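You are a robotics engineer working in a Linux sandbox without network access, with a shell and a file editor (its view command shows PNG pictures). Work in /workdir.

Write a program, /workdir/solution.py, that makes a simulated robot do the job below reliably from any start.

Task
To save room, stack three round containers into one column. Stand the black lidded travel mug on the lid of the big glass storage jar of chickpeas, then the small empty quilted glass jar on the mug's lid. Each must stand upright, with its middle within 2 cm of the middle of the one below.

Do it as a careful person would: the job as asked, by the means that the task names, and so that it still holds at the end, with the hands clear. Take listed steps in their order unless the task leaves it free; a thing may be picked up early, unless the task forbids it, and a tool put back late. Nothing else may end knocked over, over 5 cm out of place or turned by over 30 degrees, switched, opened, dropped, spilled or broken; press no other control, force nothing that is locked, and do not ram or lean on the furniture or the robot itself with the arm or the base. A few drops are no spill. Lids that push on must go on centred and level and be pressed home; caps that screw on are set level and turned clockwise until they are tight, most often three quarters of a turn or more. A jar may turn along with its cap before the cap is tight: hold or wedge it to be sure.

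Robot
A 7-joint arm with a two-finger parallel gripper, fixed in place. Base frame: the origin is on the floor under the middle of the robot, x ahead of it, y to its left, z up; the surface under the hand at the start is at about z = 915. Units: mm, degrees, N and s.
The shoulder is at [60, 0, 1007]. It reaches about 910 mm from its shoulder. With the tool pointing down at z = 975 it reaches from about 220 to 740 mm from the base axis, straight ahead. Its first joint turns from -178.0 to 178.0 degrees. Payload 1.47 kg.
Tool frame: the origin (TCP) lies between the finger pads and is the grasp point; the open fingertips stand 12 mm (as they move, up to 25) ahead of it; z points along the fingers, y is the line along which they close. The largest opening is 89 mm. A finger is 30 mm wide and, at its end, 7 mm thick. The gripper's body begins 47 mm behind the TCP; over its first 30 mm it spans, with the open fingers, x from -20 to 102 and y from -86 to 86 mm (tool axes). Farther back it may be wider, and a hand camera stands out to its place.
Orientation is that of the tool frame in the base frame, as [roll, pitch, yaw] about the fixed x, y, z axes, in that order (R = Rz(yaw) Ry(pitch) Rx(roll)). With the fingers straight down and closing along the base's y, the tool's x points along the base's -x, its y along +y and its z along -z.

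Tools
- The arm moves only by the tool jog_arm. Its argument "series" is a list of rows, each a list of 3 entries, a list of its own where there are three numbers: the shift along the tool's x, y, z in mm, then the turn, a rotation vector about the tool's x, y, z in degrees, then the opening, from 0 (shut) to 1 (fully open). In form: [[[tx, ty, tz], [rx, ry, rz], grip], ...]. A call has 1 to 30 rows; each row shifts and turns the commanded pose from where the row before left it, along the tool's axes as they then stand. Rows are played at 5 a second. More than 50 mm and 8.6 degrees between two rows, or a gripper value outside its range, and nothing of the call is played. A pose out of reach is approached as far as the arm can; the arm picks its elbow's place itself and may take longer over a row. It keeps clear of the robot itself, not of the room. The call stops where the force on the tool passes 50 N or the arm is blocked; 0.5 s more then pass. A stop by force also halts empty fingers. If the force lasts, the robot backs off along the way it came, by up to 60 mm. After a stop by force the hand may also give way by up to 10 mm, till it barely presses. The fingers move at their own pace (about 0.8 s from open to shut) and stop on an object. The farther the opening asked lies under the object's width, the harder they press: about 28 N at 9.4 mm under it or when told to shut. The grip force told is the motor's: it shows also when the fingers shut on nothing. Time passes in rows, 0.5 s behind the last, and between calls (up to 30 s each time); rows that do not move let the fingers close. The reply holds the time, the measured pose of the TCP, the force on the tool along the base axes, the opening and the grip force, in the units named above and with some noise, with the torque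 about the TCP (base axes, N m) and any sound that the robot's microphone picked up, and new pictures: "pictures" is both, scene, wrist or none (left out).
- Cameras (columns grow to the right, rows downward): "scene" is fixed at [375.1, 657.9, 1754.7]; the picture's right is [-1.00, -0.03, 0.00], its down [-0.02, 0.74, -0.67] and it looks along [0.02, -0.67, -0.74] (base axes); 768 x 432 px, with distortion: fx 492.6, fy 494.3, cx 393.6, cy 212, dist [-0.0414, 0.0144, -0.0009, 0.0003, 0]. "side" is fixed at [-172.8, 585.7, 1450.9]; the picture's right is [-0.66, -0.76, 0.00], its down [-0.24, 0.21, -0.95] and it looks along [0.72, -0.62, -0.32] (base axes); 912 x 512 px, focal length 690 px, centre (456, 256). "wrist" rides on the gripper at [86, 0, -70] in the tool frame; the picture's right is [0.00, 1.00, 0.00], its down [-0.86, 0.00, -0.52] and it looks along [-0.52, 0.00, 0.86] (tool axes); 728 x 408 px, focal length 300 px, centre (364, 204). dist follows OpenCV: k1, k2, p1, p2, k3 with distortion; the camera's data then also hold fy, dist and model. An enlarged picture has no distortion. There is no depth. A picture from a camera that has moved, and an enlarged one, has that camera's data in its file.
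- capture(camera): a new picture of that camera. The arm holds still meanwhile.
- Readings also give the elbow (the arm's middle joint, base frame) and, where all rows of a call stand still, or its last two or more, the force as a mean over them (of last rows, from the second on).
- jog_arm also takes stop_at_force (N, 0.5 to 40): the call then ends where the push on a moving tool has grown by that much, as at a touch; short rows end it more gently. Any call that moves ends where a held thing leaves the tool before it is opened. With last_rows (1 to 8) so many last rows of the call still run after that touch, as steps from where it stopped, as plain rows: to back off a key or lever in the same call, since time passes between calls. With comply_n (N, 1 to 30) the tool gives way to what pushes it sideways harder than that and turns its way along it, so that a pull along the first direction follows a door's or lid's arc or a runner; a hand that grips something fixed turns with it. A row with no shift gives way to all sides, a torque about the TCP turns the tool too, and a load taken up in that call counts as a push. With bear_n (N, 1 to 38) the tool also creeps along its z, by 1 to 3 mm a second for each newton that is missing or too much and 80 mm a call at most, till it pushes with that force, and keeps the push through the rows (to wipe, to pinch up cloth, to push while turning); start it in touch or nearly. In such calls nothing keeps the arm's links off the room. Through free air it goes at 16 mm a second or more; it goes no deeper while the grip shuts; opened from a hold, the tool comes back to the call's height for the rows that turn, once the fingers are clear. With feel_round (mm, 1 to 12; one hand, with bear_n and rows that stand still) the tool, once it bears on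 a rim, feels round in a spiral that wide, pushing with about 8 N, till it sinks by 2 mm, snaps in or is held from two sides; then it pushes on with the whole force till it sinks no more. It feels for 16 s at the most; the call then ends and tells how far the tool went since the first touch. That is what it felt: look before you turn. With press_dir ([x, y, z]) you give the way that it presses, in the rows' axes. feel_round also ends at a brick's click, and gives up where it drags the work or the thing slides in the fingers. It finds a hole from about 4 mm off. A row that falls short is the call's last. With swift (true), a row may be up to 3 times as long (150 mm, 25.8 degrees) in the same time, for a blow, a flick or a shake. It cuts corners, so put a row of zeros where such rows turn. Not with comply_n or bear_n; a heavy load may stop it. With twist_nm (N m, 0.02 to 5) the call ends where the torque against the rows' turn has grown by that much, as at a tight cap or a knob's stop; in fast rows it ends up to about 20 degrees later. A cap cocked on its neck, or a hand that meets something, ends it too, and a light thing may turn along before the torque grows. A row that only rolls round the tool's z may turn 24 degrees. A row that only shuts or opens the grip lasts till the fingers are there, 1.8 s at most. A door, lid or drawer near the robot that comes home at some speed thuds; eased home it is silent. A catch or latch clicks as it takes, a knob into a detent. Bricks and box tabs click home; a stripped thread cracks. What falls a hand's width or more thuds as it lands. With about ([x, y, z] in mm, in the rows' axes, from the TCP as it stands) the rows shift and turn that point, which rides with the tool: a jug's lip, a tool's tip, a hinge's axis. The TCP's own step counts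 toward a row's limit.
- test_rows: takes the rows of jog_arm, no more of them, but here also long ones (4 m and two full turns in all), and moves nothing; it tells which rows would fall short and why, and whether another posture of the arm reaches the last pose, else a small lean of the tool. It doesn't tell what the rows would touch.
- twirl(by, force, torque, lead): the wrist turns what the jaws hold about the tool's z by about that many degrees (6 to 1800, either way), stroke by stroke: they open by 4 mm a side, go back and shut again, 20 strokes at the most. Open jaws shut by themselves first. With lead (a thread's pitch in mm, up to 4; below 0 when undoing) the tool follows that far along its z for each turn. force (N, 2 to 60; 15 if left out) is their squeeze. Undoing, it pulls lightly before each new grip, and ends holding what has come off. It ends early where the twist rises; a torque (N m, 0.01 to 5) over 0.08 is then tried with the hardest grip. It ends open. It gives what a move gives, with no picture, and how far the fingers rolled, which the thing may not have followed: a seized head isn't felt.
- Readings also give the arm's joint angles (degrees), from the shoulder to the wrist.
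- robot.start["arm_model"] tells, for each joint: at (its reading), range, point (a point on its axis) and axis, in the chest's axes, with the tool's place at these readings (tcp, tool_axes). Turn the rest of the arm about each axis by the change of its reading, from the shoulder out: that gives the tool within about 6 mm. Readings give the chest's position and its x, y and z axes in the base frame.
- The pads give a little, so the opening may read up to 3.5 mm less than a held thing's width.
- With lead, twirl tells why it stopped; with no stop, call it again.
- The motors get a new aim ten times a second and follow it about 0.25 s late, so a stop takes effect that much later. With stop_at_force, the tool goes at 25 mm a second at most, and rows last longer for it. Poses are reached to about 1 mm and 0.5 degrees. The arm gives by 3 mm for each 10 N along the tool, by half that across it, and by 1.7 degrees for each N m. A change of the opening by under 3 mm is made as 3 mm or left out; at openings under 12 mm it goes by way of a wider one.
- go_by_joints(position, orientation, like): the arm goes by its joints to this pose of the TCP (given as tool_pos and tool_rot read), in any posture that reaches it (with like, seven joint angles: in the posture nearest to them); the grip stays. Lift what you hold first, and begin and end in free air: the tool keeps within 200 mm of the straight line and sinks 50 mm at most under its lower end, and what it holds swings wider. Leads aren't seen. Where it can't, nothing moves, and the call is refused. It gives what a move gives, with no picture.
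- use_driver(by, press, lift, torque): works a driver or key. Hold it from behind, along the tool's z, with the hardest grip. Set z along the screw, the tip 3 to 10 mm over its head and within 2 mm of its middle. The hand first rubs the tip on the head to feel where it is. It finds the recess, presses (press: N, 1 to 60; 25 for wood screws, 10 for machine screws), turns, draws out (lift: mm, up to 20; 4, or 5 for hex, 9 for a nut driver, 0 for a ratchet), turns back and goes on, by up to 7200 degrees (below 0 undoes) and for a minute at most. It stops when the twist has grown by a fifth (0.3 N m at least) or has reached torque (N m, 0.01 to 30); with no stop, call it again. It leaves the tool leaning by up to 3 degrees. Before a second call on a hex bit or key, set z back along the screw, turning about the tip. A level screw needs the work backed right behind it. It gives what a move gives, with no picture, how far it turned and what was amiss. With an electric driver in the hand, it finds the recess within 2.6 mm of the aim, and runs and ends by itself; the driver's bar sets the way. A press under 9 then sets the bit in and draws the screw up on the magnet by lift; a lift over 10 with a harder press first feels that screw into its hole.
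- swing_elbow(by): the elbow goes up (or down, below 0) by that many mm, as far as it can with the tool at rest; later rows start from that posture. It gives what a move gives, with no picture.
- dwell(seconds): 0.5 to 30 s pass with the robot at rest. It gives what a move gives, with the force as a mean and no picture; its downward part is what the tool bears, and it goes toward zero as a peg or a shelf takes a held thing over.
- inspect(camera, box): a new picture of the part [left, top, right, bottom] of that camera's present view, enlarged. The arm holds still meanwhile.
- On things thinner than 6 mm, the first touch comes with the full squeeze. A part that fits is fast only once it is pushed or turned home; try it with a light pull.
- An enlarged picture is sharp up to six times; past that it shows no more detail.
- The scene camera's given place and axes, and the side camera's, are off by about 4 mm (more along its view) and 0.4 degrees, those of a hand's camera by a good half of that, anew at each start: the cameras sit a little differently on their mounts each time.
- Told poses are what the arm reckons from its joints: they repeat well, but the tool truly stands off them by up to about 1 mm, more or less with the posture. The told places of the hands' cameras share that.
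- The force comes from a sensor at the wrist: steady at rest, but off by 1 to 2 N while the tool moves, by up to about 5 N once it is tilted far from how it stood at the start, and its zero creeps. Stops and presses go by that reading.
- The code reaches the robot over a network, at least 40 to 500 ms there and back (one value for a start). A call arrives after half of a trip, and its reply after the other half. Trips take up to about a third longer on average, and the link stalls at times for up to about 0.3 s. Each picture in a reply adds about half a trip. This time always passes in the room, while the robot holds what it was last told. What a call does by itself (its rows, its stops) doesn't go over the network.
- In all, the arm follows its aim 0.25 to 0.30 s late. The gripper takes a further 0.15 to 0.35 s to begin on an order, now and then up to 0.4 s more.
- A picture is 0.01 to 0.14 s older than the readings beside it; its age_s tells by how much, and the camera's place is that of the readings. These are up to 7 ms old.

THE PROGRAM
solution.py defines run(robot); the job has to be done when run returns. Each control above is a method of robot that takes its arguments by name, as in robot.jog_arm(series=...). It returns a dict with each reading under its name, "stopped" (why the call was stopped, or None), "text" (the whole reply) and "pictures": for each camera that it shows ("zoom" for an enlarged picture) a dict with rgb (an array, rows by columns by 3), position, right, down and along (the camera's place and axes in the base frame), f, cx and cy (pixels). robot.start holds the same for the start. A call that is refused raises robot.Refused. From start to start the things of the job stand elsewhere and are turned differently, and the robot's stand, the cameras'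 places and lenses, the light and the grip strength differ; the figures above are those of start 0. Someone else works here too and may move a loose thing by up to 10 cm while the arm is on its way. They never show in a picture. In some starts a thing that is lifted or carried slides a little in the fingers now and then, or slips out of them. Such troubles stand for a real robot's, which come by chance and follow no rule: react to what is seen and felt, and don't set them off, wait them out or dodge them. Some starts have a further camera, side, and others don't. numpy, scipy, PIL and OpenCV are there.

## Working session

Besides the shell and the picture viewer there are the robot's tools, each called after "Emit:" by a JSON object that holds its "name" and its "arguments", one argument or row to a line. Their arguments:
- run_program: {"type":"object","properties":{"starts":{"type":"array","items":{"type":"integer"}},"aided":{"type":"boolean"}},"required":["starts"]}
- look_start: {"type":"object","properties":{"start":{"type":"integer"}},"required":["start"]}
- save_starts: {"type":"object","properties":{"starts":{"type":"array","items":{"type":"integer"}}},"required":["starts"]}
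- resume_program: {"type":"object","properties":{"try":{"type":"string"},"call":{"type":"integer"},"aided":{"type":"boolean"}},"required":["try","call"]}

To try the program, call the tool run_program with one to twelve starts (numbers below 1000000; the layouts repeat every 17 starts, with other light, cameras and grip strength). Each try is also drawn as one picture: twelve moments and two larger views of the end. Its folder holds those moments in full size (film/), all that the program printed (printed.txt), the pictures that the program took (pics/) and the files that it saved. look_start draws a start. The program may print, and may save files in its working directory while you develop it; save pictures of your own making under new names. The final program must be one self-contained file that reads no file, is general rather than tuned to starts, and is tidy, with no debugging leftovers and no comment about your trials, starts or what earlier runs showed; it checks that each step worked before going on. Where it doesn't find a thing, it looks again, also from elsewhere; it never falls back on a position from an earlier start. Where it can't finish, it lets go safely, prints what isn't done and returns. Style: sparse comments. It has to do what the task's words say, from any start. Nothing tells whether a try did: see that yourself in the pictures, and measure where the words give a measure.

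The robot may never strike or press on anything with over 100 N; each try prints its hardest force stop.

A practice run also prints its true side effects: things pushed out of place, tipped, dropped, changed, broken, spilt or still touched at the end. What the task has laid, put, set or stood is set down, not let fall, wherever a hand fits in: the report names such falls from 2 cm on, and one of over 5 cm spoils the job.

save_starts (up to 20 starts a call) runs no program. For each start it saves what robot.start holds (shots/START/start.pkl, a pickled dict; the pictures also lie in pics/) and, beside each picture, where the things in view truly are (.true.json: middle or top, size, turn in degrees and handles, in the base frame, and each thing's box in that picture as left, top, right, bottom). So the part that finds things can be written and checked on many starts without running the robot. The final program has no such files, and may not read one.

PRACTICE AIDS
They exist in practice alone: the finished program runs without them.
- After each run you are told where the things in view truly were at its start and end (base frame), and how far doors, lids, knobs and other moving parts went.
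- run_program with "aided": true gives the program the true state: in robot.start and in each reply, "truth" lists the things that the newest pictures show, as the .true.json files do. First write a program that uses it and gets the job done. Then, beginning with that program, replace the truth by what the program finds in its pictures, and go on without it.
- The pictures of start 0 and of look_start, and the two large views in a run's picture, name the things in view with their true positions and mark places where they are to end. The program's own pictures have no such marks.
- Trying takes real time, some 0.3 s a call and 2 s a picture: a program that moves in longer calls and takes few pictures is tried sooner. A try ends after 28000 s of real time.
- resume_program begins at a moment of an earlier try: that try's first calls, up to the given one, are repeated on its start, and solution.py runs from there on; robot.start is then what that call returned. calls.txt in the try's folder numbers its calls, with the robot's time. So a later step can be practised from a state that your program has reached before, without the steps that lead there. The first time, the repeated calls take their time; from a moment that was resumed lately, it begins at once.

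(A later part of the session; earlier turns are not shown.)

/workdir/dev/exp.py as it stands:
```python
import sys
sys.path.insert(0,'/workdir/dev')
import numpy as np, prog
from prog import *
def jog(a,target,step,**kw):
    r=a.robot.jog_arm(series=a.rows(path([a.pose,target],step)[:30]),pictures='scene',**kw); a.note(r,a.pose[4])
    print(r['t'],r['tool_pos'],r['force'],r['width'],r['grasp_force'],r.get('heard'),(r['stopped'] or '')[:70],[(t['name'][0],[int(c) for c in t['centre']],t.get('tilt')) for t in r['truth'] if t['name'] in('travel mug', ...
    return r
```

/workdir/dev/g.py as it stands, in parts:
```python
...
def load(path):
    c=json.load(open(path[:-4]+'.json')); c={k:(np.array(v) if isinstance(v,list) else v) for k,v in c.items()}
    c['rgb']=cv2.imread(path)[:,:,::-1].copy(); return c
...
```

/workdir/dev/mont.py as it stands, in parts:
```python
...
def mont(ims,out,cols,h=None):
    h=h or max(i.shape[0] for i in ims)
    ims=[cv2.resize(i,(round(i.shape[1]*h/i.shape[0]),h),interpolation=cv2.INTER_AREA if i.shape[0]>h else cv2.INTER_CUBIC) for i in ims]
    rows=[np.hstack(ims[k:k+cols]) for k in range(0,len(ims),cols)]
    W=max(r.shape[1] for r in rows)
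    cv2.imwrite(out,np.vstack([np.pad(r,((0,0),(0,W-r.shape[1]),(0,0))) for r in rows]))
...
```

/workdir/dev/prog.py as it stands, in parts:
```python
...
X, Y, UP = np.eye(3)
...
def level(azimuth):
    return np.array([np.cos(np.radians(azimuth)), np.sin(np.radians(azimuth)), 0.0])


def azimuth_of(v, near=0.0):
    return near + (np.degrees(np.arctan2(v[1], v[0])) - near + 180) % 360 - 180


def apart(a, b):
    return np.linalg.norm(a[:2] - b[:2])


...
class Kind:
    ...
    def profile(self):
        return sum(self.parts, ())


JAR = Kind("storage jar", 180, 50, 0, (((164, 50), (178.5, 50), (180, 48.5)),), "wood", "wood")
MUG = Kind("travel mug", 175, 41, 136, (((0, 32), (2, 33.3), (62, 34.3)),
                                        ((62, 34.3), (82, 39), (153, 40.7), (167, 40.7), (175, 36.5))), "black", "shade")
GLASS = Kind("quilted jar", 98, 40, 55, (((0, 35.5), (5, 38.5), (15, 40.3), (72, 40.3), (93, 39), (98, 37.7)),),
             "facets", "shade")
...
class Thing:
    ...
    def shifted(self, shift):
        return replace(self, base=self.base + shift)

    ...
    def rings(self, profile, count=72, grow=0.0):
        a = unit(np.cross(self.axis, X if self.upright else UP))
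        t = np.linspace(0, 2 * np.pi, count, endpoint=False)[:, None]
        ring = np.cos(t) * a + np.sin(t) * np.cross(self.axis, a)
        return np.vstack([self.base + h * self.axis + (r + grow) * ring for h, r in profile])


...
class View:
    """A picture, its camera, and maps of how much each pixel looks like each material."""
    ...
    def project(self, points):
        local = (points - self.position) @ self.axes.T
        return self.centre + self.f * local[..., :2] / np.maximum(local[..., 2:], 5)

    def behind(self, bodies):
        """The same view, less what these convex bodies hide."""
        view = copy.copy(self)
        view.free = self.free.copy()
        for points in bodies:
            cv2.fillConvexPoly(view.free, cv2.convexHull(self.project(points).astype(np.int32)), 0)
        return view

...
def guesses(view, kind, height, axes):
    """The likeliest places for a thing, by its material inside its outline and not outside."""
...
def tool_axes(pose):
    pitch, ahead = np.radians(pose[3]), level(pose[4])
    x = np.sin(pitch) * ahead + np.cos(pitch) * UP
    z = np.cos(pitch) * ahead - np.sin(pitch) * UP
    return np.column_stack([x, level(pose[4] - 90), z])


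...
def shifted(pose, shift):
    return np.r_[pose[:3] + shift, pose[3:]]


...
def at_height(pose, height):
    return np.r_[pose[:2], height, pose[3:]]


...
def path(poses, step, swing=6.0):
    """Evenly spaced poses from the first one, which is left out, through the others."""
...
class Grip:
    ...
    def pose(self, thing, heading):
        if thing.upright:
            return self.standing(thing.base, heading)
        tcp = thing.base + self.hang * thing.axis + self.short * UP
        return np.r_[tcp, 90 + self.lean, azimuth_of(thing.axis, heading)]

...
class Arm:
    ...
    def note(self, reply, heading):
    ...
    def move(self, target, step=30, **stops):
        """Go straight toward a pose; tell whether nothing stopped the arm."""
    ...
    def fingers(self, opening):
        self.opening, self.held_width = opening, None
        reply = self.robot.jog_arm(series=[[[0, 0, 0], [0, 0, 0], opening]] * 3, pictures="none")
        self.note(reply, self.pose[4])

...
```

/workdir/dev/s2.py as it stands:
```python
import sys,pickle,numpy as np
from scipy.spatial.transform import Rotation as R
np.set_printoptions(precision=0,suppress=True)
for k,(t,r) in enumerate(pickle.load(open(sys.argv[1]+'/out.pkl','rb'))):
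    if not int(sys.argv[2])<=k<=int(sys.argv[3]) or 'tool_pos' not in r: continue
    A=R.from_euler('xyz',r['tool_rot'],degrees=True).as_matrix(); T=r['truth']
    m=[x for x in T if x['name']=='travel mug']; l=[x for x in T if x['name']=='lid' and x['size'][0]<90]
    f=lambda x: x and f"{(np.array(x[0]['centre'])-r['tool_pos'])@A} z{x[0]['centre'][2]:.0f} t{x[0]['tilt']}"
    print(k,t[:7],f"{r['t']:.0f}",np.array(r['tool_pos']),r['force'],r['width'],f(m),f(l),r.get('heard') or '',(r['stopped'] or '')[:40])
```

```bash
cd /workdir/dev; for a in "66 33 50" "16 62 78" "62 40 54" "62 88 98" "64 52 64" "76 68 84"; do set -- $a; echo "== $1"; python s2.py ../runs/016_start$1 $2 $3 | cut -c1-170; done
```

```text
== 66
33 jog_arm 66 [ 479.  361. 1050.] [0.4, 0.2, -0.1] 88.9 [-59.  -0.   1.] z991 t0 [25.  0.  1.] z1075 t0  
34 fingers 68 [ 479.  361. 1050.] [-0.1, -0.5, -0.1] 78.8 [-58.   0.   2.] z992 t0 [26. -1.  2.] z1076 t0  
35 jog_arm 74 [ 479.  362. 1183.] [0.0, -0.4, -2.5] 78.8 [-62.   0.   1.] z1121 t0 [21.  0.  1.] z1204 t0  
36 jog_arm 76 [ 479.  360. 1056.] [0.4, -0.5, -1.6] 78.8 [-62.  -0.   2.] z994 t0 [22. -0.  2.] z1078 t0  
37 fingers 78 [ 480.  360. 1056.] [0.4, -0.1, -1.4] 88.9 [-64.   6.  -2.] z992 t1 [21.  4. -2.] z1076 t2  
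38 jog_arm 79 [ 410.  348. 1056.] [-0.1, -0.5, 0.5] 88.9 [-65.   8.  49.] z991 t0 [21.  8. 48.] z1077 t0 pop 
39 jog_arm 80 [ 391.  335. 1050.] [0.0, 0.1, 0.3] 88.9 [-59.  -0.  70.] z991 t0 [27. -0. 69.] z1077 t0  
40 jog_arm 82 [ 458.  349. 1051.] [0.0, -0.1, 0.5] 88.9 [-60.   1.   1.] z991 t0 [26.  1.  0.] z1077 t0  
41 fingers 84 [ 458.  348. 1051.] [0.0, -0.6, -0.1] 79.2 [-59.  -0.   2.] z992 t0 [26. -1.  2.] z1077 t0  
42 jog_arm 87 [ 458.  348. 1127.] [-0.3, -0.2, -0.1] 66.9 [-136.   -0.    0.] z991 t0 [-44. -18.  -4.] z1083 t0  stopped in row 16: the held thing left t
43 dwell 90 [ 458.  348. 1127.] [-0.1, -0.1, -0.3] 0.0 [-136.   -1.   -0.] z991 t0 [-44. -19.  -4.] z1083 t0  
44 fingers 92 [ 458.  348. 1127.] [0.1, -0.4, -0.4] 88.9 [-136.   -1.   -0.] z991 t0 [-44. -19.  -4.] z1083 t0  
45 jog_arm 93 [ 389.  336. 1126.] [-0.1, 0.4, 0.2] 88.9 [-135.   -1.   70.] z991 t0 [-43. -19.  66.] z1083 t0  
46 jog_arm 94 [ 387.  336. 1052.] [0.2, 0.1, 0.3] 88.9 [-61.   0.  72.] z991 t0 [ 31. -18.  68.] z1083 t0  
47 jog_arm 96 [ 458.  349. 1051.] [-0.1, -0.3, 0.2] 88.9 [-60.  -0.   0.] z991 t0 [ 32. -18.  -3.] z1083 t0  
48 fingers 97 [ 458.  349. 1051.] [-0.1, 0.1, 0.1] 78.1 [-60.  -0.   0.] z991 t0 [ 32. -18.  -4.] z1083 t0  
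49 jog_arm 103 [ 457.  349. 1181.] [0.1, -0.5, -2.6] 78.1 [-59.   0.   1.] z1122 t0 [ 32. -18.  -3.] z1213 t0  
50 jog_arm 105 [ 457.  350. 1051.] [-0.3, -0.7, -0.6] 78.1 [-59.  -0.   0.] z992 t0 [ 32. -17.  -4.] z1083 t0  
== 16
62 fingers 146 [ 467.  301. 1051.] [0.1, 0.6, 0.0] 79.2 [-59.  -0.   2.] z992 t0 [26. -0.  2.] z1077 t0  
63 jog_arm 152 [ 467.  301. 1181.] [-0.3, 0.2, -2.8] 79.2 [-60.  -0.   2.] z1121 t1 [26. -0.  2.] z1207 t1  
64 jog_arm 154 [ 467.  301. 1052.] [-0.2, 0.4, -3.0] 79.2 [-59.  -0.   1.] z993 t1 [26. -0.  2.] z1078 t1  
65 fingers 156 [ 467.  301. 1053.] [-0.2, -0.1, -0.2] 88.5 [-62.   1.   1.] z991 t0 [24.  1.  1.] z1077 t0  
66 jog_arm 158 [ 398.  306. 1052.] [-0.2, 0.1, -0.2] 88.5 [-61.   0.  70.] z991 t0 [25.  0. 70.] z1077 t0  
67 jog_arm 159 [ 397.  307. 1051.] [-0.2, 0.1, 0.3] 88.5 [-60.   1.  71.] z991 t0 [26.  1. 71.] z1077 t0  
68 jog_arm 160 [ 467.  300. 1051.] [-0.4, -0.1, -0.2] 88.5 [-60.  -0.   1.] z991 t0 [26. -0.  1.] z1077 t0  
69 fingers 162 [ 467.  300. 1051.] [-0.1, 0.7, -0.2] 79.2 [-59.  -0.   1.] z992 t0 [26. -0.  1.] z1077 t0  
70 jog_arm 166 [ 467.  300. 1107.] [-0.4, 0.2, -0.3] 66.8 [-116.    1.    0.] z991 t0 [22. -1.  3.] z1129 t0  stopped in row 12: the held thing left t
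71 dwell 168 [ 467.  300. 1107.] [-0.3, 0.0, -0.5] 66.8 [-116.    1.    0.] z991 t0 [22. -0.  3.] z1129 t0  
72 fingers 170 [ 467.  300. 1107.] [-0.2, -0.3, 0.0] 88.8 [-116.   -0.   -1.] z991 t0 [-23.   6.  -2.] z1084 t30  
73 jog_arm 172 [ 397.  305. 1108.] [-0.4, 0.1, 0.1] 88.5 [-117.   -1.   69.] z991 t0 [-25.   5.  67.] z1083 t18  
74 jog_arm 173 [ 395.  306. 1050.] [0.0, 0.2, -0.2] 88.5 [-59.   0.  71.] z991 t0 [33.  6. 69.] z1083 t18  
75 jog_arm 175 [ 466.  300. 1051.] [0.0, 0.6, 0.1] 88.5 [-60.  -0.   0.] z991 t0 [32.  5. -2.] z1083 t18  
76 fingers 177 [ 466.  300. 1051.] [-0.2, 0.4, 0.2] 78.0 [-60.   0.   1.] z991 t0 [32.  5. -2.] z1083 t18  
77 jog_arm 183 [ 466.  300. 1181.] [-0.3, -0.2, -3.2] 78.0 [-60.   0.   1.] z1121 t0 [31.  6. -1.] z1212 t18  
78 jog_arm 186 [ 465.  300. 1052.] [0.0, -0.3, -2.8] 78.0 [-60.  -0.   0.] z992 t0 [32.  5. -2.] z1083 t18  
== 62
40 jog_arm 90 [ 332.  364. 1051.] [-0.4, -0.3, 0.1] 88.8 [-60.   0.   0.] z991 t0 [26.  0.  0.] z1077 t0  
41 fingers 92 [ 332.  364. 1051.] [-0.6, -0.5, 0.4] 77.2 [-60.  -0.   0.] z991 t0 [26. -0.  0.] z1077 t0  
42 jog_arm 98 [ 332.  364. 1182.] [-0.4, -0.3, -2.6] 77.2 [-60.  -1.   1.] z1122 t0 [26. -1.  1.] z1208 t0  
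43 jog_arm 100 [ 331.  364. 1051.] [-0.2, -0.5, -2.1] 77.2 [-59.  -1.  -0.] z992 t0 [26. -1. -0.] z1077 t0  
44 fingers 102 [ 331.  364. 1051.] [-0.3, -0.4, 0.5] 88.8 [-60.  -1.   0.] z991 t0 [26. -1.  0.] z1077 t0  
45 jog_arm 104 [ 261.  360. 1052.] [-0.8, -0.3, 0.5] 88.8 [-61.  -1.  71.] z991 t0 [25. -1. 71.] z1077 t0  
46 jog_arm 104 [ 260.  361. 1051.] [-0.3, -0.4, 0.4] 88.8 [-60.  -0.  71.] z991 t0 [26. -0. 71.] z1077 t0  
47 jog_arm 106 [ 331.  366. 1051.] [-0.3, -0.3, 0.6] 88.8 [-60.   1.   0.] z991 t0 [26.  1.  0.] z1077 t0  
48 fingers 108 [ 331.  366. 1051.] [-0.5, -0.8, 0.4] 77.5 [-59.  -0.   0.] z992 t0 [26. -0.  1.] z1077 t0  
49 jog_arm 114 [ 330.  365. 1181.] [-0.5, -0.5, -2.3] 77.2 [-88.  -1.   3.] z1093 t0 [22. -1.  1.] z1203 t0  
50 jog_arm 117 [ 330.  365. 1081.] [-0.2, -0.5, -2.4] 77.2 [-88.  -1.   3.] z993 t0 [22. -0.  1.] z1103 t0  
51 fingers 118 [ 330.  365. 1081.] [-0.3, -0.3, 0.4] 88.8 [-90.  -1.   3.] z991 t0 [-4. -1.  2.] z1077 t0  
52 jog_arm 120 [ 261.  361. 1080.] [-0.1, -0.7, 0.3] 88.8 [-89.  -2.  72.] z991 t0 [-3. -2. 71.] z1077 t0  
53 jog_arm 121 [ 262.  364. 1051.] [-0.6, -0.4, 0.4] 88.8 [-60.   1.  71.] z991 t0 [26.  1. 70.] z1077 t0  
54 jog_arm 123 [ 332.  366. 1052.] [-0.3, -0.4, 0.3] 88.8 [-61.   0.   1.] z991 t0 [25.  0.  0.] z1077 t0  
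== 62
88 jog_arm 205 [ 269.  362. 1052.] [-0.4, -0.4, 0.5] 88.8 [-61.   0.  72.] z991 t0 [31. -3. 66.] z1083 t21  
89 jog_arm 207 [ 340.  365. 1050.] [-0.6, -0.4, 0.5] 88.8 [-60.   0.   1.] z991 t0 [32. -3. -5.] z1083 t21  
90 fingers 209 [ 340.  365. 1051.] [-0.5, -0.7, 0.5] 77.5 [-59.  -0.   2.] z992 t0 [32. -3. -5.] z1083 t21  
91 jog_arm 215 [ 341.  365. 1180.] [-0.2, -0.4, -2.0] 77.5 [-58.  -0.   1.] z1122 t0 [33. -4. -5.] z1213 t21  
92 jog_arm 218 [ 340.  365. 1051.] [-0.2, -0.2, -2.3] 77.5 [-59.  -0.   2.] z992 t0 [33. -4. -5.] z1084 t21  
93 fingers 219 [ 340.  365. 1052.] [-0.4, -0.1, 0.4] 88.8 [-61.   0.   1.] z991 t0 [31. -2. -5.] z1083 t20  
94 jog_arm 221 [ 269.  361. 1051.] [-0.6, -0.1, 0.2] 88.8 [-60.  -1.  72.] z991 t0 [32. -3. 65.] z1083 t20  
95 jog_arm 222 [ 270.  362. 1052.] [-0.4, -0.2, 0.5] 88.8 [-61.   0.  71.] z991 t0 [31. -2. 64.] z1083 t20  
96 jog_arm 223 [ 340.  366. 1051.] [-0.3, 0.3, -0.1] 88.8 [-60.   1.   1.] z991 t0 [32. -1. -6.] z1083 t20  
97 fingers 226 [ 340.  365. 1050.] [-0.4, -0.6, 0.4] 77.5 [-58.  -0.   1.] z992 t0 [33. -3. -5.] z1083 t20  
98 jog_arm 232 [ 340.  365. 1180.] [-0.3, -0.3, 0.0] 79.2 [-189.   -6.   16.] z991 t0 [-6. -1. -5.] z1174 t31  
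== 64
52 fingers 119 [ 380.  262. 1053.] [-0.2, -0.7, 0.3] 88.8 [-62.  -1.   1.] z991 t0 [22. -1.  1.] z1075 t0  
53 jog_arm 120 [ 313.  280. 1052.] [0.2, -1.1, 0.2] 88.8 [-62.  -1.  71.] z991 t0 [23. -1. 71.] z1075 t0  
54 jog_arm 122 [ 313.  281. 1051.] [0.0, -1.1, 0.5] 88.8 [-60.  -0.  71.] z991 t0 [24. -0. 71.] z1075 t0  
55 jog_arm 123 [ 380.  262. 1051.] [0.0, -0.5, 0.1] 88.8 [-60.  -0.   1.] z991 t0 [24. -0.  1.] z1075 t0  
56 fingers 125 [ 380.  262. 1051.] [-0.1, -0.9, 0.5] 77.5 [-59.  -0.   1.] z992 t0 [24. -0.  1.] z1075 t0  
57 jog_arm 131 [ 380.  262. 1180.] [-0.1, -1.0, -2.5] 77.2 [-61.  -1.  -0.] z1119 t0 [23. -1. -1.] z1203 t0  
58 jog_arm 134 [ 380.  262. 1054.] [-0.1, -1.2, -2.3] 77.2 [-61.  -0.  -0.] z993 t0 [23. -0. -0.] z1077 t0  
59 fingers 136 [ 380.  263. 1055.] [-0.2, -1.0, -0.5] 88.8 [-63.   6.  -4.] z992 t1 [21.  5. -3.] z1076 t1  
60 jog_arm 137 [ 312.  281. 1054.] [-0.5, -1.8, 0.5] 88.8 [-64.   6.  31.] z990 t9 [21.  6. 18.] z1075 t8 pop 
61 jog_arm 138 [ 272.  286. 1051.] [-1.7, -0.8, 0.7] 88.8 [-82.  -5.  31.] z969 t27 [-5.  4. -7.] z1046 t27  
62 jog_arm 140 [ 294.  288. 1058.] [-17.6, -3.2, 19.6] 88.8 [-76.  -6.  31.] z981 t27 [-1.  0. -9.] z1057 t28  
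63 fingers 142 [ 295.  288. 1059.] [-16.1, -3.5, 18.9] 82.0 [-76.  -6.  30.] z982 t27 [-2.  0. -8.] z1057 t28  
64 jog_arm 147 [ 308.  279. 1173.] [-0.5, -1.3, 0.0] 82.0 [-1133.  -178.    -4.] z39 t86 [-1. -1. -8.] z1172 t30 thud, thud 
== 76
68 jog_arm 147 [ 401.  154. 1052.] [-0.3, -0.1, -0.1] 88.8 [-61.  -0.  71.] z991 t0 [23. -0. 71.] z1075 t0  
69 jog_arm 149 [ 453.  108. 1050.] [-0.4, -0.2, 0.4] 88.8 [-59.  -1.   0.] z991 t0 [25. -1.  0.] z1075 t0  
70 fingers 151 [ 454.  108. 1050.] [-0.2, 0.2, 0.1] 77.2 [-58.   0.   1.] z992 t0 [25.  0.  1.] z1075 t0  
71 jog_arm 157 [ 453.  108. 1180.] [-0.8, -0.5, -2.3] 77.2 [-62.   0.   0.] z1118 t0 [22.  0.  0.] z1202 t0 pop 
72 jog_arm 159 [ 453.  108. 1056.] [-0.6, -0.3, -2.4] 77.2 [-62.  -0.   1.] z994 t0 [22. -0.  1.] z1078 t0  
73 fingers 161 [ 453.  108. 1056.] [-0.2, -0.1, 0.2] 88.8 [-65.  -0.   2.] z991 t0 [21. -0.  2.] z1077 t0  
74 jog_arm 162 [ 400.  153. 1056.] [-0.7, 0.1, 0.0] 88.8 [-65.   0.  72.] z991 t0 [21.  0. 72.] z1077 t0  
75 jog_arm 163 [ 401.  153. 1052.] [-0.7, -0.2, 0.5] 88.8 [-61.  -1.  71.] z991 t0 [25. -1. 71.] z1077 t0  
76 jog_arm 164 [ 454.  107. 1050.] [-0.6, 0.3, 0.1] 88.8 [-59.  -0.   1.] z991 t0 [27. -0.  1.] z1077 t0  
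77 fingers 166 [ 454.  107. 1051.] [-0.4, 0.2, -0.1] 77.2 [-59.  -0.   1.] z992 t0 [26.  1.  1.] z1077 t0  
78 jog_arm 172 [ 455.  108. 1181.] [-0.4, -0.3, -0.3] 67.5 [-190.   -0.    5.] z991 t0 [21.  0.  3.] z1202 t0  
79 dwell 174 [ 455.  108. 1180.] [-0.5, 0.0, -0.4] 67.5 [-189.   -0.    5.] z991 t0 [22.  0.  3.] z1202 t0  
80 fingers 176 [ 455.  108. 1180.] [-0.6, 0.0, 0.0] 88.3 [-188.   -1.    3.] z992 t1 [] thud 
81 jog_arm 177 [ 401.  153. 1180.] [-0.2, -0.1, 0.1] 88.3 [-189.   -3.   73.] z991 t0 []  
82 jog_arm 179 [ 405.  154. 1051.] [-0.4, 0.0, 0.1] 88.3 [-60.   1.  70.] z991 t0 []  
83 jog_arm 181 [ 456.  109. 1051.] [-0.5, 0.2, 0.4] 88.3 [-60.  -0.   2.] z991 t0 []  
84 fingers 182 [ 457.  108. 1052.] [-0.5, 0.4, 0.4] 77.5 [-60.   0.   2.] z992 t0 []  
```

```bash
cd /workdir/dev; python - <<'E'
import pickle,glob,numpy as np
for pre in '015','016':
    n=0;ev=[]
    for f in sorted(glob.glob(f'../runs/{pre}*/out.pkl')):
        log=pickle.load(open(f,'rb')); seated=True; heard=[]
        for k,(t,r) in enumerate(log):
            h=r.get('heard') or ''
            lift='tool_pos' in r and k>1 and log[k-1][0]=='fingers' and log[k-1][1]['grasp_force']>10
            if lift and seated:
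                n+=1; g=lambda r:[x for x in r['truth'] if x['name']=='travel mug'][0]['centre'][2]-r['tool_pos'][2]
                d=g(r)-g(log[k-1][1])
                if d<-2 or h: ev.append((round(d),h,r['width']))
            if h: heard.append((k,'lift' if lift else t,h))
            if 'pop' in h: seated=False
            if 'snap' in h: seated=True
        print(f[8:-8],heard)
    print(pre,n,len(ev),ev)
E
```

```text
015_start16 []
015_start25 [(15, 'lift', 'pop'), (17, 'fingers', 'thud, thud')]
015_start3 []
015_start30 []
015_start47 []
015_start62 []
015_start64 []
015_start66 []
015 50 18 [(-4, '', 79.2), (-168, 'pop', 67.1), (-3, '', 78.0), (-5, '', 79.1), (-5, '', 77.3), (-4, '', 77.3), (-6, '', 79.2), (-3, '', 78.8), (-6, '', 77.2), (-6, '', 77.2), (-5, '', 77.2), (-6, '', 77.2), (-5, '', 77.2), (-4, '', 79.2), (-5, '', 79.2), (-6, '', 78.8), (-5, '', 78.8), (-5, '', 79.2)]
016_start115 []
016_start16 [(24, 'jog_arm', 'pop')]
016_start25 [(40, 'jog_arm', 'thud, thud')]
016_start3 []
016_start30 [(31, 'jog_arm', 'pop'), (32, 'jog_arm', 'snap'), (35, 'lift', 'pop')]
016_start47 []
016_start62 [(28, 'lift', 'pop')]
016_start64 [(60, 'jog_arm', 'pop'), (64, 'lift', 'thud, thud')]
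016_start66 [(38, 'jog_arm', 'pop')]
016_start76 [(71, 'lift', 'pop'), (80, 'fingers', 'thud')]
016 51 21 [(-3, '', 78.5), (-2, '', 78.8), (-3, '', 78.8), (-3, '', 77.2), (-4, '', 78.8), (-130, '', 0.0), (-3, '', 78.5), (-3, '', 78.8), (-3, '', 78.8), (-2, '', 78.5), (-3, '', 78.8), (-3, 'pop', 78.8), (-3, '', 79.2), (-4, '', 77.2), (-3, '', 77.2), (-4, 'pop', 77.2), (-2, '', 77.2), (-2, '', 78.8), (-4, '', 78.8), (-2, '', 77.2), (-4, 'pop', 77.2)]
```

```bash
cd /workdir/dev; sed -i 's/175, 41, 136,/175, 41, 134,/' prog.py; sed -n 70,80p ../runs/016_start76/calls.txt | cut -c1-120; sed -n 68,74p ../runs/016_start16/calls.txt | cut -c1-120; cat > ../solution.py <<'E'
import sys
sys.path.insert(0,'/workdir/dev')
from exp import *
def run(robot):
    a=Arm(robot); a.pose[4]=azimuth_of(a.axes[:,1])+90
    T=robot.capture(camera='scene')['truth']; print([t for t in T if t['name'] in('lid','travel mug')])
    m=np.array([t for t in T if t['name']=='travel mug'][0]['centre'])
    a.move(at_height(a.pose,1200)); a.fingers(0.0)
    p=np.r_[m[:2],1090,50,a.pose[4]]; p=shifted(p,-tool_axes(p)@[-15,0,25])
    a.move(shifted(p,60*UP)); jog(a,shifted(p,25*UP),10)
    for f in 3,3,3,3,4,5,6:
        r=jog(a,shifted(p,-15*UP),1.5,stop_at_force=f); print('   depth',a.pose[2]-p[2])
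    jog(a,shifted(p,60*UP),10)
E
```

```text
70 150.6 s jog_arm
71 156.7 s jog_arm
72 159.2 s jog_arm
73 160.8 s jog_arm
74 162.1 s jog_arm
75 163.0 s jog_arm
76 164.5 s jog_arm
77 166.2 s jog_arm
78 172.3 s jog_arm
79 174.4 s dwell
80 176.1 s jog_arm
68 160.2 s jog_arm
69 162.3 s jog_arm
70 165.8 s jog_arm
71 168.1 s dwell
72 170.1 s jog_arm
73 171.6 s jog_arm
74 173.0 s jog_arm
```

Emit:
{"name": "resume_program", "arguments": {
  "try": "runs/016_start76",
  "call": 75,
  "aided": true
}}

```text
start 76: the program ran to its end; ended at 186 s after 13 calls; force stops 0; side effects: none; picture: runs/017_start76/film.png
truly, at the start (base frame, mm): travel mug middle [474.0, 105.0, 991.0], turned 2.0 degrees; glass storage jar middle [481.0, -10.0, 997.0], turned -6.0 degrees; quilted glass jar middle [590.0, -217.0, 964.0], turned 167.0 degrees; lid middle [481.0, -10.0, 1082.0], turned -6.0 degrees; lid middle [474.0, 105.0, 1075.0], turned 2.0 degrees
truly, at the end (base frame, mm): travel mug middle [455.0, 107.0, 991.0], turned -14.0 degrees; glass storage jar middle [481.0, -10.0, 997.0], turned -6.0 degrees; quilted glass jar middle [590.0, -217.0, 964.0], turned 167.0 degrees; lid middle [455.0, 107.0, 1077.0], turned -14.0 degrees; lid middle [481.0, -10.0, 1082.0], turned -6.0 degrees; bottle brush middle [720.0, 300.0, 947.0], turned -87.0 degrees
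[{'name': 'travel mug', 'centre': [455.0, 107.0, 991.0], 'size': [80.0, 78.0, 153.0], 'yaw': -15.0, 'tilt': 0, 'foot_top_z': [915.0, 1068.0]}, {'name': 'lid', 'centre': [455.0, 107.0, 1077.0], 'size': [82.0, 82.0, 30.0], 'yaw': -13.0, 'tilt': 0, 'foot_top_z': [1062.0, 1092.0]}, {'name': 'lid', 'centre': [481.0, -10.0, 1082.0], 'size': [100.0, 100.0, 25.0], 'yaw': -6.0, 'tilt': 0, 'foot_top_z': [1069.0, 1095.0]}]
171.0 [452.6, 109.5, 1143.1] [-0.5, -0.4, 0.3] 0.0 18.3 None  [('t', [455, 107, 991], 0), ('l', [455, 107, 1077], 0), ('l', [481, -10, 1082], 0)]
175.5 [451.2, 110.1, 1119.8] [-0.5, -0.2, 0.6] 0.0 18.5 None stopped in row 19: the force on the tool changed by as much as was ask [('t', [455, 107, 991], 0), ('l', [455, 107, 1077], 0), ('l', [481, -10, 1082], 0)]
   depth 1.0070747767274497
176.8 [451.2, 110.2, 1119.9] [-0.6, -0.8, 1.0] 0.0 17.8 None stopped in row 3: the force on the tool changed by as much as was aske [('t', [455, 107, 991], 0), ('l', [455, 107, 1077], 0), ('l', [481, -10, 1082], 0)]
   depth 1.1070747767275861
178.3 [451.3, 110.5, 1119.8] [-0.3, -0.4, 0.9] 0.0 18.1 None stopped in row 4: the force on the tool changed by as much as was aske [('t', [455, 107, 991], 0), ('l', [455, 107, 1077], 0), ('l', [481, -10, 1082], 0)]
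   depth 1.0070747767274497
179.6 [451.2, 110.5, 1119.8] [-0.3, -0.3, 0.7] 0.0 18.3 None stopped in row 3: the force on the tool changed by as much as was aske [('t', [455, 107, 991], 0), ('l', [455, 107, 1077], 0), ('l', [481, -10, 1082], 0)]
   depth 1.0070747767274497
181.1 [451.2, 110.5, 1119.8] [-0.2, -0.7, 0.8] 0.0 18.6 None stopped in row 4: the force on the tool changed by as much as was aske [('t', [455, 107, 991], 0), ('l', [455, 107, 1077], 0), ('l', [481, -10, 1082], 0)]
   depth 1.0070747767274497
182.7 [451.2, 110.6, 1119.8] [-0.1, -0.4, 1.2] 0.0 18.2 None stopped in row 4: the force on the tool changed by as much as was aske [('t', [455, 107, 991], 0), ('l', [455, 107, 1077], 0), ('l', [481, -10, 1082], 0)]
   depth 1.0070747767274497
184.4 [451.3, 110.4, 1120.0] [-0.5, -0.6, 1.3] 0.0 18.1 None stopped in row 5: the force on the tool changed by as much as was aske [('t', [455, 107, 992], 0), ('l', [455, 107, 1077], 0), ('l', [481, -10, 1082], 0)]
   depth 1.2070747767274952
186.3 [451.7, 109.7, 1178.6] [-0.2, -0.3, 0.0] 0.0 18.4 snap  [('t', [455, 107, 991], 0), ('l', [455, 107, 1077], 0), ('l', [481, -10, 1082], 0)]
```

Emit:
{"name": "resume_program", "arguments": {
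  "try": "runs/016_start16",
  "call": 74,
  "aided": true
}}

```text
start 16: the program ran to its end; ended at 198 s after 13 calls; force stops 0; side effects: travel mug/cap came off; picture: runs/018_start16/film.png
truly, at the start (base frame, mm): travel mug middle [500.0, 307.0, 991.0], turned 109.0 degrees; glass storage jar middle [431.0, -40.0, 997.0], turned -159.0 degrees; quilted glass jar middle [431.0, -316.0, 964.0], turned 63.0 degrees; lid middle [500.0, 307.0, 1075.0], turned 109.0 degrees; lid middle [431.0, -40.0, 1082.0], turned -159.0 degrees
truly, at the end (base frame, mm): travel mug middle [466.0, 300.0, 991.0], turned 49.0 degrees; glass storage jar middle [431.0, -40.0, 997.0], turned -159.0 degrees; quilted glass jar middle [431.0, -316.0, 964.0], turned 63.0 degrees; lid middle [463.0, 295.0, 1083.0], turned 32.0 degrees; bottle brush middle [620.0, 250.0, 947.0], turned -87.0 degrees; lid middle [431.0, -40.0, 1082.0], turned -159.0 degrees; dish brush middle [630.0, 580.0, 935.0], turned 88.0 degrees
truly, parts that move: top drawer slides from 0 (shut) to 575 (open) mm: 0 at the start, 0 to 0 on the way, 0 at the end
[{'name': 'travel mug', 'centre': [466.0, 300.0, 991.0], 'size': [80.0, 78.0, 153.0], 'yaw': 49.0, 'tilt': 0, 'foot_top_z': [915.0, 1068.0]}, {'name': 'lid', 'centre': [463.0, 295.0, 1083.0], 'size': [82.0, 82.0, 30.0], 'yaw': 33.0, 'tilt': 18, 'foot_top_z': [1052.0, 1114.0]}, {'name': 'lid', 'centre': [431.0, -40.0, 1082.0], 'size': [100.0, 100.0, 25.0], 'yaw': -159.0, 'tilt': 0, 'foot_top_z': [1069.0, 1095.0]}]
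181.9 [461.4, 300.2, 1144.2] [0.3, 0.2, -0.5] 0.0 22.0 None  [('t', [466, 300, 991], 0), ('l', [463, 295, 1083], 18)]
185.7 [461.0, 300.2, 1126.5] [0.6, -0.3, 0.6] 0.0 22.1 None stopped in row 15: the force on the tool changed by as much as was ask [('t', [466, 300, 991], 0), ('l', [463, 295, 1083], 18)]
   depth 7.707074776727495
187.3 [460.9, 300.3, 1126.5] [0.4, -0.3, 1.0] 0.0 21.2 None stopped in row 3: the force on the tool changed by as much as was aske [('t', [466, 300, 991], 0), ('l', [463, 295, 1083], 18)]
   depth 7.707074776727495
189.0 [460.9, 300.3, 1126.5] [0.5, 0.0, 0.9] 0.0 21.9 None stopped in row 4: the force on the tool changed by as much as was aske [('t', [466, 300, 991], 0), ('l', [463, 295, 1083], 18)]
   depth 7.707074776727495
190.7 [460.8, 300.7, 1126.5] [0.1, -0.1, 0.4] 0.0 21.8 None stopped in row 4: the force on the tool changed by as much as was aske [('t', [466, 300, 991], 0), ('l', [463, 295, 1083], 18)]
   depth 7.707074776727495
192.3 [460.7, 300.6, 1126.4] [0.1, 0.3, 0.7] 0.0 21.4 None stopped in row 4: the force on the tool changed by as much as was aske [('t', [466, 300, 991], 0), ('l', [463, 295, 1083], 18)]
   depth 7.607074776727586
194.1 [460.6, 300.7, 1126.4] [0.3, 0.1, 0.7] 0.0 20.8 None stopped in row 4: the force on the tool changed by as much as was aske [('t', [466, 300, 991], 0), ('l', [463, 295, 1083], 18)]
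   depth 7.607074776727586
196.0 [460.5, 300.8, 1126.3] [0.0, 0.2, 0.8] 0.0 21.4 None stopped in row 5: the force on the tool changed by as much as was aske [('t', [466, 300, 991], 0), ('l', [463, 295, 1083], 18)]
   depth 7.50707477672745
198.2 [462.2, 300.7, 1178.6] [0.2, 0.4, 0.0] 0.0 21.2 None  [('t', [466, 300, 991], 0), ('l', [463, 295, 1083], 18)]
```

```bash
cd /workdir/dev; python - <<'E'
s=open('../solution.py').read()
s=s[:s.index("    for f in 3")]+'''    for f in 20,30:
        r=jog(a,shifted(p,-15*UP),1.5,stop_at_force=f); print('   depth',a.pose[2]-p[2])
        jog(a,shifted(p,15*UP),10)
    r=robot.jog_arm(series=[[[0,0,0],[0,0,0],0]]*10,bear_n=20,feel_round=8,press_dir=(-UP@a.axes).tolist(),pictures='scene'); a.note(r,a.pose[4]); print(r['text'])
    jog(a,shifted(p,60*UP),10)
'''
open('../solution.py','w').write(s)
E
```

```text
(no output)
```

Emit:
{"name": "resume_program", "arguments": {
  "try": "runs/016_start76",
  "call": 75,
  "aided": true
}}

```text
start 76: the program ran to its end; ended at 204 s after 11 calls; force stops 0; side effects: none; picture: runs/019_start76/film.png
truly, at the start (base frame, mm): travel mug middle [474.0, 105.0, 991.0], turned 2.0 degrees; glass storage jar middle [481.0, -10.0, 997.0], turned -6.0 degrees; quilted glass jar middle [590.0, -217.0, 964.0], turned 167.0 degrees; lid middle [481.0, -10.0, 1082.0], turned -6.0 degrees; lid middle [474.0, 105.0, 1075.0], turned 2.0 degrees
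truly, at the end (base frame, mm): travel mug middle [455.0, 107.0, 991.0], turned -14.0 degrees; glass storage jar middle [481.0, -10.0, 997.0], turned -6.0 degrees; quilted glass jar middle [590.0, -217.0, 964.0], turned 167.0 degrees; lid middle [455.0, 107.0, 1075.0], turned -13.0 degrees; lid middle [481.0, -10.0, 1082.0], turned -6.0 degrees; bottle brush middle [720.0, 300.0, 947.0], turned -87.0 degrees
[{'name': 'travel mug', 'centre': [455.0, 107.0, 991.0], 'size': [80.0, 78.0, 153.0], 'yaw': -15.0, 'tilt': 0, 'foot_top_z': [915.0, 1068.0]}, {'name': 'lid', 'centre': [455.0, 107.0, 1077.0], 'size': [82.0, 82.0, 30.0], 'yaw': -13.0, 'tilt': 0, 'foot_top_z': [1062.0, 1092.0]}, {'name': 'lid', 'centre': [481.0, -10.0, 1082.0], 'size': [100.0, 100.0, 25.0], 'yaw': -6.0, 'tilt': 0, 'foot_top_z': [1069.0, 1095.0]}]
171.0 [452.6, 109.5, 1143.1] [-0.5, -0.4, 0.3] 0.0 18.3 None  [('t', [455, 107, 991], 0), ('l', [455, 107, 1077], 0), ('l', [481, -10, 1082], 0)]
177.2 [451.8, 110.5, 1118.7] [0.2, 0.1, 1.3] 0.0 18.2 snap stopped in row 27: the force on the tool changed by as much as was ask [('t', [455, 107, 992], 0), ('l', [455, 107, 1075], 0), ('l', [481, -10, 1082], 0)]
   depth -0.09292522327245933
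178.4 [451.4, 109.3, 1133.8] [-0.3, -0.2, 0.3] 0.0 18.6 None  [('t', [455, 107, 991], 0), ('l', [455, 107, 1075], 0), ('l', [481, -10, 1082], 0)]
183.3 [451.1, 110.1, 1118.6] [-2.5, -3.8, 21.5] 0.0 18.4 None  [('t', [455, 107, 992], 0), ('l', [456, 108, 1075], 0), ('l', [481, -10, 1082], 0)]
   depth -0.19292522327259576
184.5 [452.1, 108.9, 1118.9] [-0.5, 0.3, 0.8] 0.0 18.0 None  [('t', [455, 107, 991], 0), ('l', [455, 107, 1075], 0), ('l', [481, -10, 1082], 0)]
t: 201.9
tool_pos: [449.2, 107.1, 1119.1]
tool_rot: [179.4, -39.6, -40.4]
force: [1.2, 1.3, 8.0]
mean force: [0.61, 0.17, 7.94]
moment: [0.05, -0.09, 0.01]
width: 0.0
grasp_force: 17.8
joint angles: [11.4, -28.3, 18.4, 127.9, -30.9, 67.3, 78.5]
elbow: [-36.0, -3.0, 1288.9]
joints allow a turn about the tool's z of: [130.0, -270.0]
the tool went since the first touch: [-2.5, -2.5, 0.4]
chest position: [0.1, -0.1, 1007.1]
chest axes: [[1.0, 0.0, 0.0001], [0.0, 1.0, 0.0], [-0.0001, 0.0, 1.0]]
203.8 [451.4, 107.2, 1172.6] [-0.5, 0.1, 0.2] 0.0 18.5 None  [('t', [455, 107, 991], 0), ('l', [455, 107, 1075], 0), ('l', [481, -10, 1082], 0)]
```

Emit:
{"name": "resume_program", "arguments": {
  "try": "runs/016_start16",
  "call": 74,
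  "aided": true
}}

```text
start 16: the program ran to its end; ended at 214 s after 11 calls; force stops 0; side effects: none; picture: runs/020_start16/film.png
truly, at the start (base frame, mm): travel mug middle [500.0, 307.0, 991.0], turned 109.0 degrees; glass storage jar middle [431.0, -40.0, 997.0], turned -159.0 degrees; quilted glass jar middle [431.0, -316.0, 964.0], turned 63.0 degrees; lid middle [500.0, 307.0, 1075.0], turned 109.0 degrees; lid middle [431.0, -40.0, 1082.0], turned -159.0 degrees
truly, at the end (base frame, mm): travel mug middle [466.0, 301.0, 991.0], turned 49.0 degrees; glass storage jar middle [431.0, -40.0, 997.0], turned -159.0 degrees; quilted glass jar middle [431.0, -316.0, 964.0], turned 63.0 degrees; lid middle [466.0, 301.0, 1077.0], turned 36.0 degrees; bottle brush middle [620.0, 250.0, 947.0], turned -87.0 degrees; lid middle [431.0, -40.0, 1082.0], turned -159.0 degrees; dish brush middle [630.0, 580.0, 935.0], turned 88.0 degrees; top drawer middle [621.0, 470.0, 790.0], slid to 0.0 (shut 0.0, open 575.0)
truly, parts that move: top drawer slides from 0 (shut) to 575 (open) mm: 0 at the start, 0 to 0 on the way, 0 at the end
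[{'name': 'travel mug', 'centre': [466.0, 300.0, 991.0], 'size': [80.0, 78.0, 153.0], 'yaw': 49.0, 'tilt': 0, 'foot_top_z': [915.0, 1068.0]}, {'name': 'lid', 'centre': [463.0, 295.0, 1083.0], 'size': [82.0, 82.0, 30.0], 'yaw': 33.0, 'tilt': 18, 'foot_top_z': [1052.0, 1114.0]}, {'name': 'lid', 'centre': [431.0, -40.0, 1082.0], 'size': [100.0, 100.0, 25.0], 'yaw': -159.0, 'tilt': 0, 'foot_top_z': [1069.0, 1095.0]}]
181.9 [461.4, 300.2, 1144.2] [0.3, 0.2, -0.5] 0.0 22.0 None  [('t', [466, 300, 991], 0), ('l', [463, 295, 1083], 18)]
187.6 [460.7, 300.5, 1126.4] [0.3, 0.0, 1.7] 0.0 21.5 None stopped in row 24: the force on the tool changed by as much as was ask [('t', [466, 300, 991], 0), ('l', [463, 295, 1083], 18)]
   depth 7.607074776727586
188.7 [461.1, 299.7, 1132.4] [0.4, 0.2, -0.1] 0.0 21.5 None  [('t', [466, 300, 991], 0), ('l', [463, 295, 1083], 18)]
193.6 [461.0, 300.8, 1125.5] [-0.7, -4.1, 25.5] 0.0 21.2 None  [('t', [466, 300, 991], 0), ('l', [463, 296, 1082], 18)]
   depth 6.707074776727495
194.9 [461.4, 301.0, 1125.7] [-0.2, -0.8, 15.4] 0.0 21.3 None  [('t', [466, 300, 991], 0), ('l', [463, 295, 1082], 18)]
t: 212.0
tool_pos: [460.5, 295.3, 1126.4]
tool_rot: [179.2, -39.2, -4.3]
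force: [0.3, 1.3, 8.2]
mean force: [-0.02, 0.16, 8.06]
moment: [-0.01, -0.04, 0.0]
width: 0.0
grasp_force: 21.2
joint angles: [23.8, -16.6, 20.8, 119.3, -29.7, 53.5, 62.7]
elbow: [19.1, 2.1, 1302.0]
joints allow a turn about the tool's z of: [150.0, -240.0]
the tool went since the first touch: [-1.1, -5.7, 0.7]
chest position: [-0.1, 0.0, 1006.9]
chest axes: [[1.0, 0.0, 0.0001], [0.0, 1.0, 0.0], [-0.0001, 0.0, 1.0]]
214.2 [462.2, 298.6, 1172.3] [-0.1, 0.2, -0.2] 0.0 21.7 None  [('t', [466, 301, 991], 0), ('l', [466, 301, 1077], 0)]
```

```bash
cd /workdir/dev; python - <<'E'
import pickle,glob,numpy as np
for f in sorted(glob.glob('/workdir/runs/0*/out.pkl')):
    if f.split('/')[-2][:3] in('016',): continue
    try: log=pickle.load(open(f,'rb'))
    except Exception as e: continue
    if not isinstance(log,list) or not isinstance(log[0],tuple): continue
    last={}; out=[]; pr=None
    for k,e in enumerate(log):
        r=e[1]
        if not isinstance(r,dict) or 'truth' not in r: continue
        if 'tool_pos' in r: pp,pr=pr,r
        for t in r['truth']:
            n=t['name']
            if n not in('travel mug','quilted glass jar','glass storage jar'): continue
            c=np.array(t['centre'])
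            if n in last and np.linalg.norm((c-last[n])[:2])>8 and abs(c[2]-last[n][2])<2 and t.get('tilt',0)<3 and (pr['grasp_force']<5 or np.linalg.norm(c-pr['tool_pos'])>90) and c[2]<1400:
                out.append(f"[{k} {e[0][-12:]} {n[0]} moved {np.linalg.norm(c-last[n]):.0f} z{c[2]:.0f} hand {np.linalg.norm(last[n]-pp['tool_pos']):.0f}->{np.linalg.norm(last[n]-pr['tool_pos']):.0f}]")
            last[n]=c
    if out: print(f.split('/')[-2],' '.join(out)[:300])
E
```

```text
004_start2 [21 pre q moved 34 z964 hand 146->92] [22 pre q moved 30 z965 hand 82->74]
005_start13 [18 pre90 q moved 60 z964 hand 361->112] [19 again q moved 40 z964 hand 133->198]
005_start16 [18 pre90 q moved 8 z964 hand 359->112] [19 again q moved 84 z964 hand 113->186]
006_start11 [21 pre90 q moved 26 z964 hand 360->112] [22 again q moved 54 z964 hand 112->185]
006_start9 [20 pre90 q moved 11 z964 hand 361->111] [21 again q moved 42 z964 hand 114->186]
007_start18 [36 pick/track q moved 55 z964 hand 431->120]
007_start27 [35 pick q moved 64 z964 hand 431->121]
008_start49 [35 pick q moved 51 z964 hand 431->119]
012_start76 [35 pick q moved 36 z964 hand 431->119] [36 pick/track q moved 26 z964 hand 430->114] [37 free_hand q moved 17 z964 hand 117->118]
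012_start81 [34 pick q moved 61 z964 hand 430->120] [36 free_hand q moved 19 z964 hand 118->117]
015_start30 [29 jog_arm t moved 16 z991 hand 63->96]
015_start62 [19 jog_arm t moved 12 z991 hand 61->95] [39 jog_arm t moved 12 z991 hand 61->92]
015_start66 [29 jog_arm t moved 8 z991 hand 62->97]
```

```bash
cd /workdir/dev; cat > ld.py <<'E'
import pickle,glob,numpy as np, prog as P, cv2
from prog import *
np.set_printoptions(precision=1,suppress=True,linewidth=200)
def mk(d):
    finger=np.array([(x,d['width']/2+y,z) for x in(-18,18) for y,z in((-2,15),(11,15),(-3,-30),(22,-30),(-15,-47),(45,-47))])
    b=[d['pose'][:3]+(finger*[1,s,1])@d['axes'].T for s in(-1,1)]
    for k in JAR,MUG: b.append(Thing(k,d['known'][k.name],UP).rings(((0,k.profile[0][1]),*k.profile),24,2))
    return View(d['pic'],d['offset']).behind(b)
def samples(tags):
    for f in sorted(glob.glob('/workdir/runs/013_*/lying.pkl')):
        D=pickle.load(open(f,'rb')); t=[t for d in D for t in d['truth'] if t['name']=='quilted glass jar'][-1]
        for d in D:
            if d['tag'] in tags: yield f.split('/')[-2][4:]+d['tag'],mk(d),t
def old():
    for e in pickle.load(open('/workdir/runs/012_start66/vis.pkl','rb')):
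        if e['truth']['tilt']>20 and e['k']<80:
            v=View(e['pic'],e['pos']-np.array(e['pic']['position'])); v.free=e['free'].astype(np.float32); yield f"66:{e['k']}",v,e['truth']
if __name__=='__main__':
    from mont import mont
    ims=[]
    for n,v,t in [*samples(('far','over')),*old()]:
        G=guesses(v,GLASS,955,[level(a) for a in range(0,360,20)])
        print(n,t['tilt'],[(round(apart(g.middle,np.array(t['centre']))),round(float(g.score),2)) for g in G])
        if 'over' not in n: ims.append(np.dstack([v.facets*255]*3).astype(np.uint8)); cv2.circle(ims[-1],v.project(np.array(t['centre'])).astype(int),40,(0,0,255))
    mont(ims[:12],'/tmp/v.png',3,290)
E
python ld.py
```

```text
start0far 89 [(326, 0.53), (326, 0.53), (317, 0.52)]
start0over 89 [(672, 0.45), (639, 0.43), (648, 0.43)]
start1far 75 [(491, 0.42), (11, 0.42), (411, 0.42)]
start1over 75 [(418, 0.51), (402, 0.5), (395, 0.49)]
start10far 89 [(349, 0.47), (366, 0.45), (349, 0.43)]
start10over 89 [(655, 0.47), (619, 0.43), (631, 0.43)]
start2far 89 [(463, 0.41), (433, 0.41), (454, 0.4)]
start2over 89 [(24, 0.35), (24, 0.34), (484, 0.33)]
start3far 89 [(552, 0.44), (569, 0.44), (549, 0.41)]
start3over 89 [(564, 0.46), (585, 0.44), (575, 0.44)]
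start7far 89 [(21, 0.39), (427, 0.39), (442, 0.39)]
start7over 89 [(426, 0.43), (450, 0.42), (432, 0.41)]
start8far 77 [(538, 0.43), (501, 0.42), (16, 0.4)]
start8over 77 [(531, 0.53), (494, 0.52), (499, 0.49)]
66:58 89 [(329, 0.48), (320, 0.47), (329, 0.47)]
66:60 89 [(686, 0.56), (689, 0.55), (574, 0.42)]
66:62 89 [(739, 0.56), (786, 0.55), (720, 0.54)]
66:64 89 [(329, 0.46), (314, 0.45), (320, 0.45)]
66:66 89 [(711, 0.54), (20, 0.54), (16, 0.54)]
66:68 89 [(723, 0.6), (707, 0.59), (681, 0.56)]
66:70 89 [(640, 0.57), (631, 0.56), (687, 0.56)]
66:72 89 [(179, 0.39), (15, 0.38), (150, 0.38)]
66:74 89 [(662, 0.53), (630, 0.53), (651, 0.53)]
```

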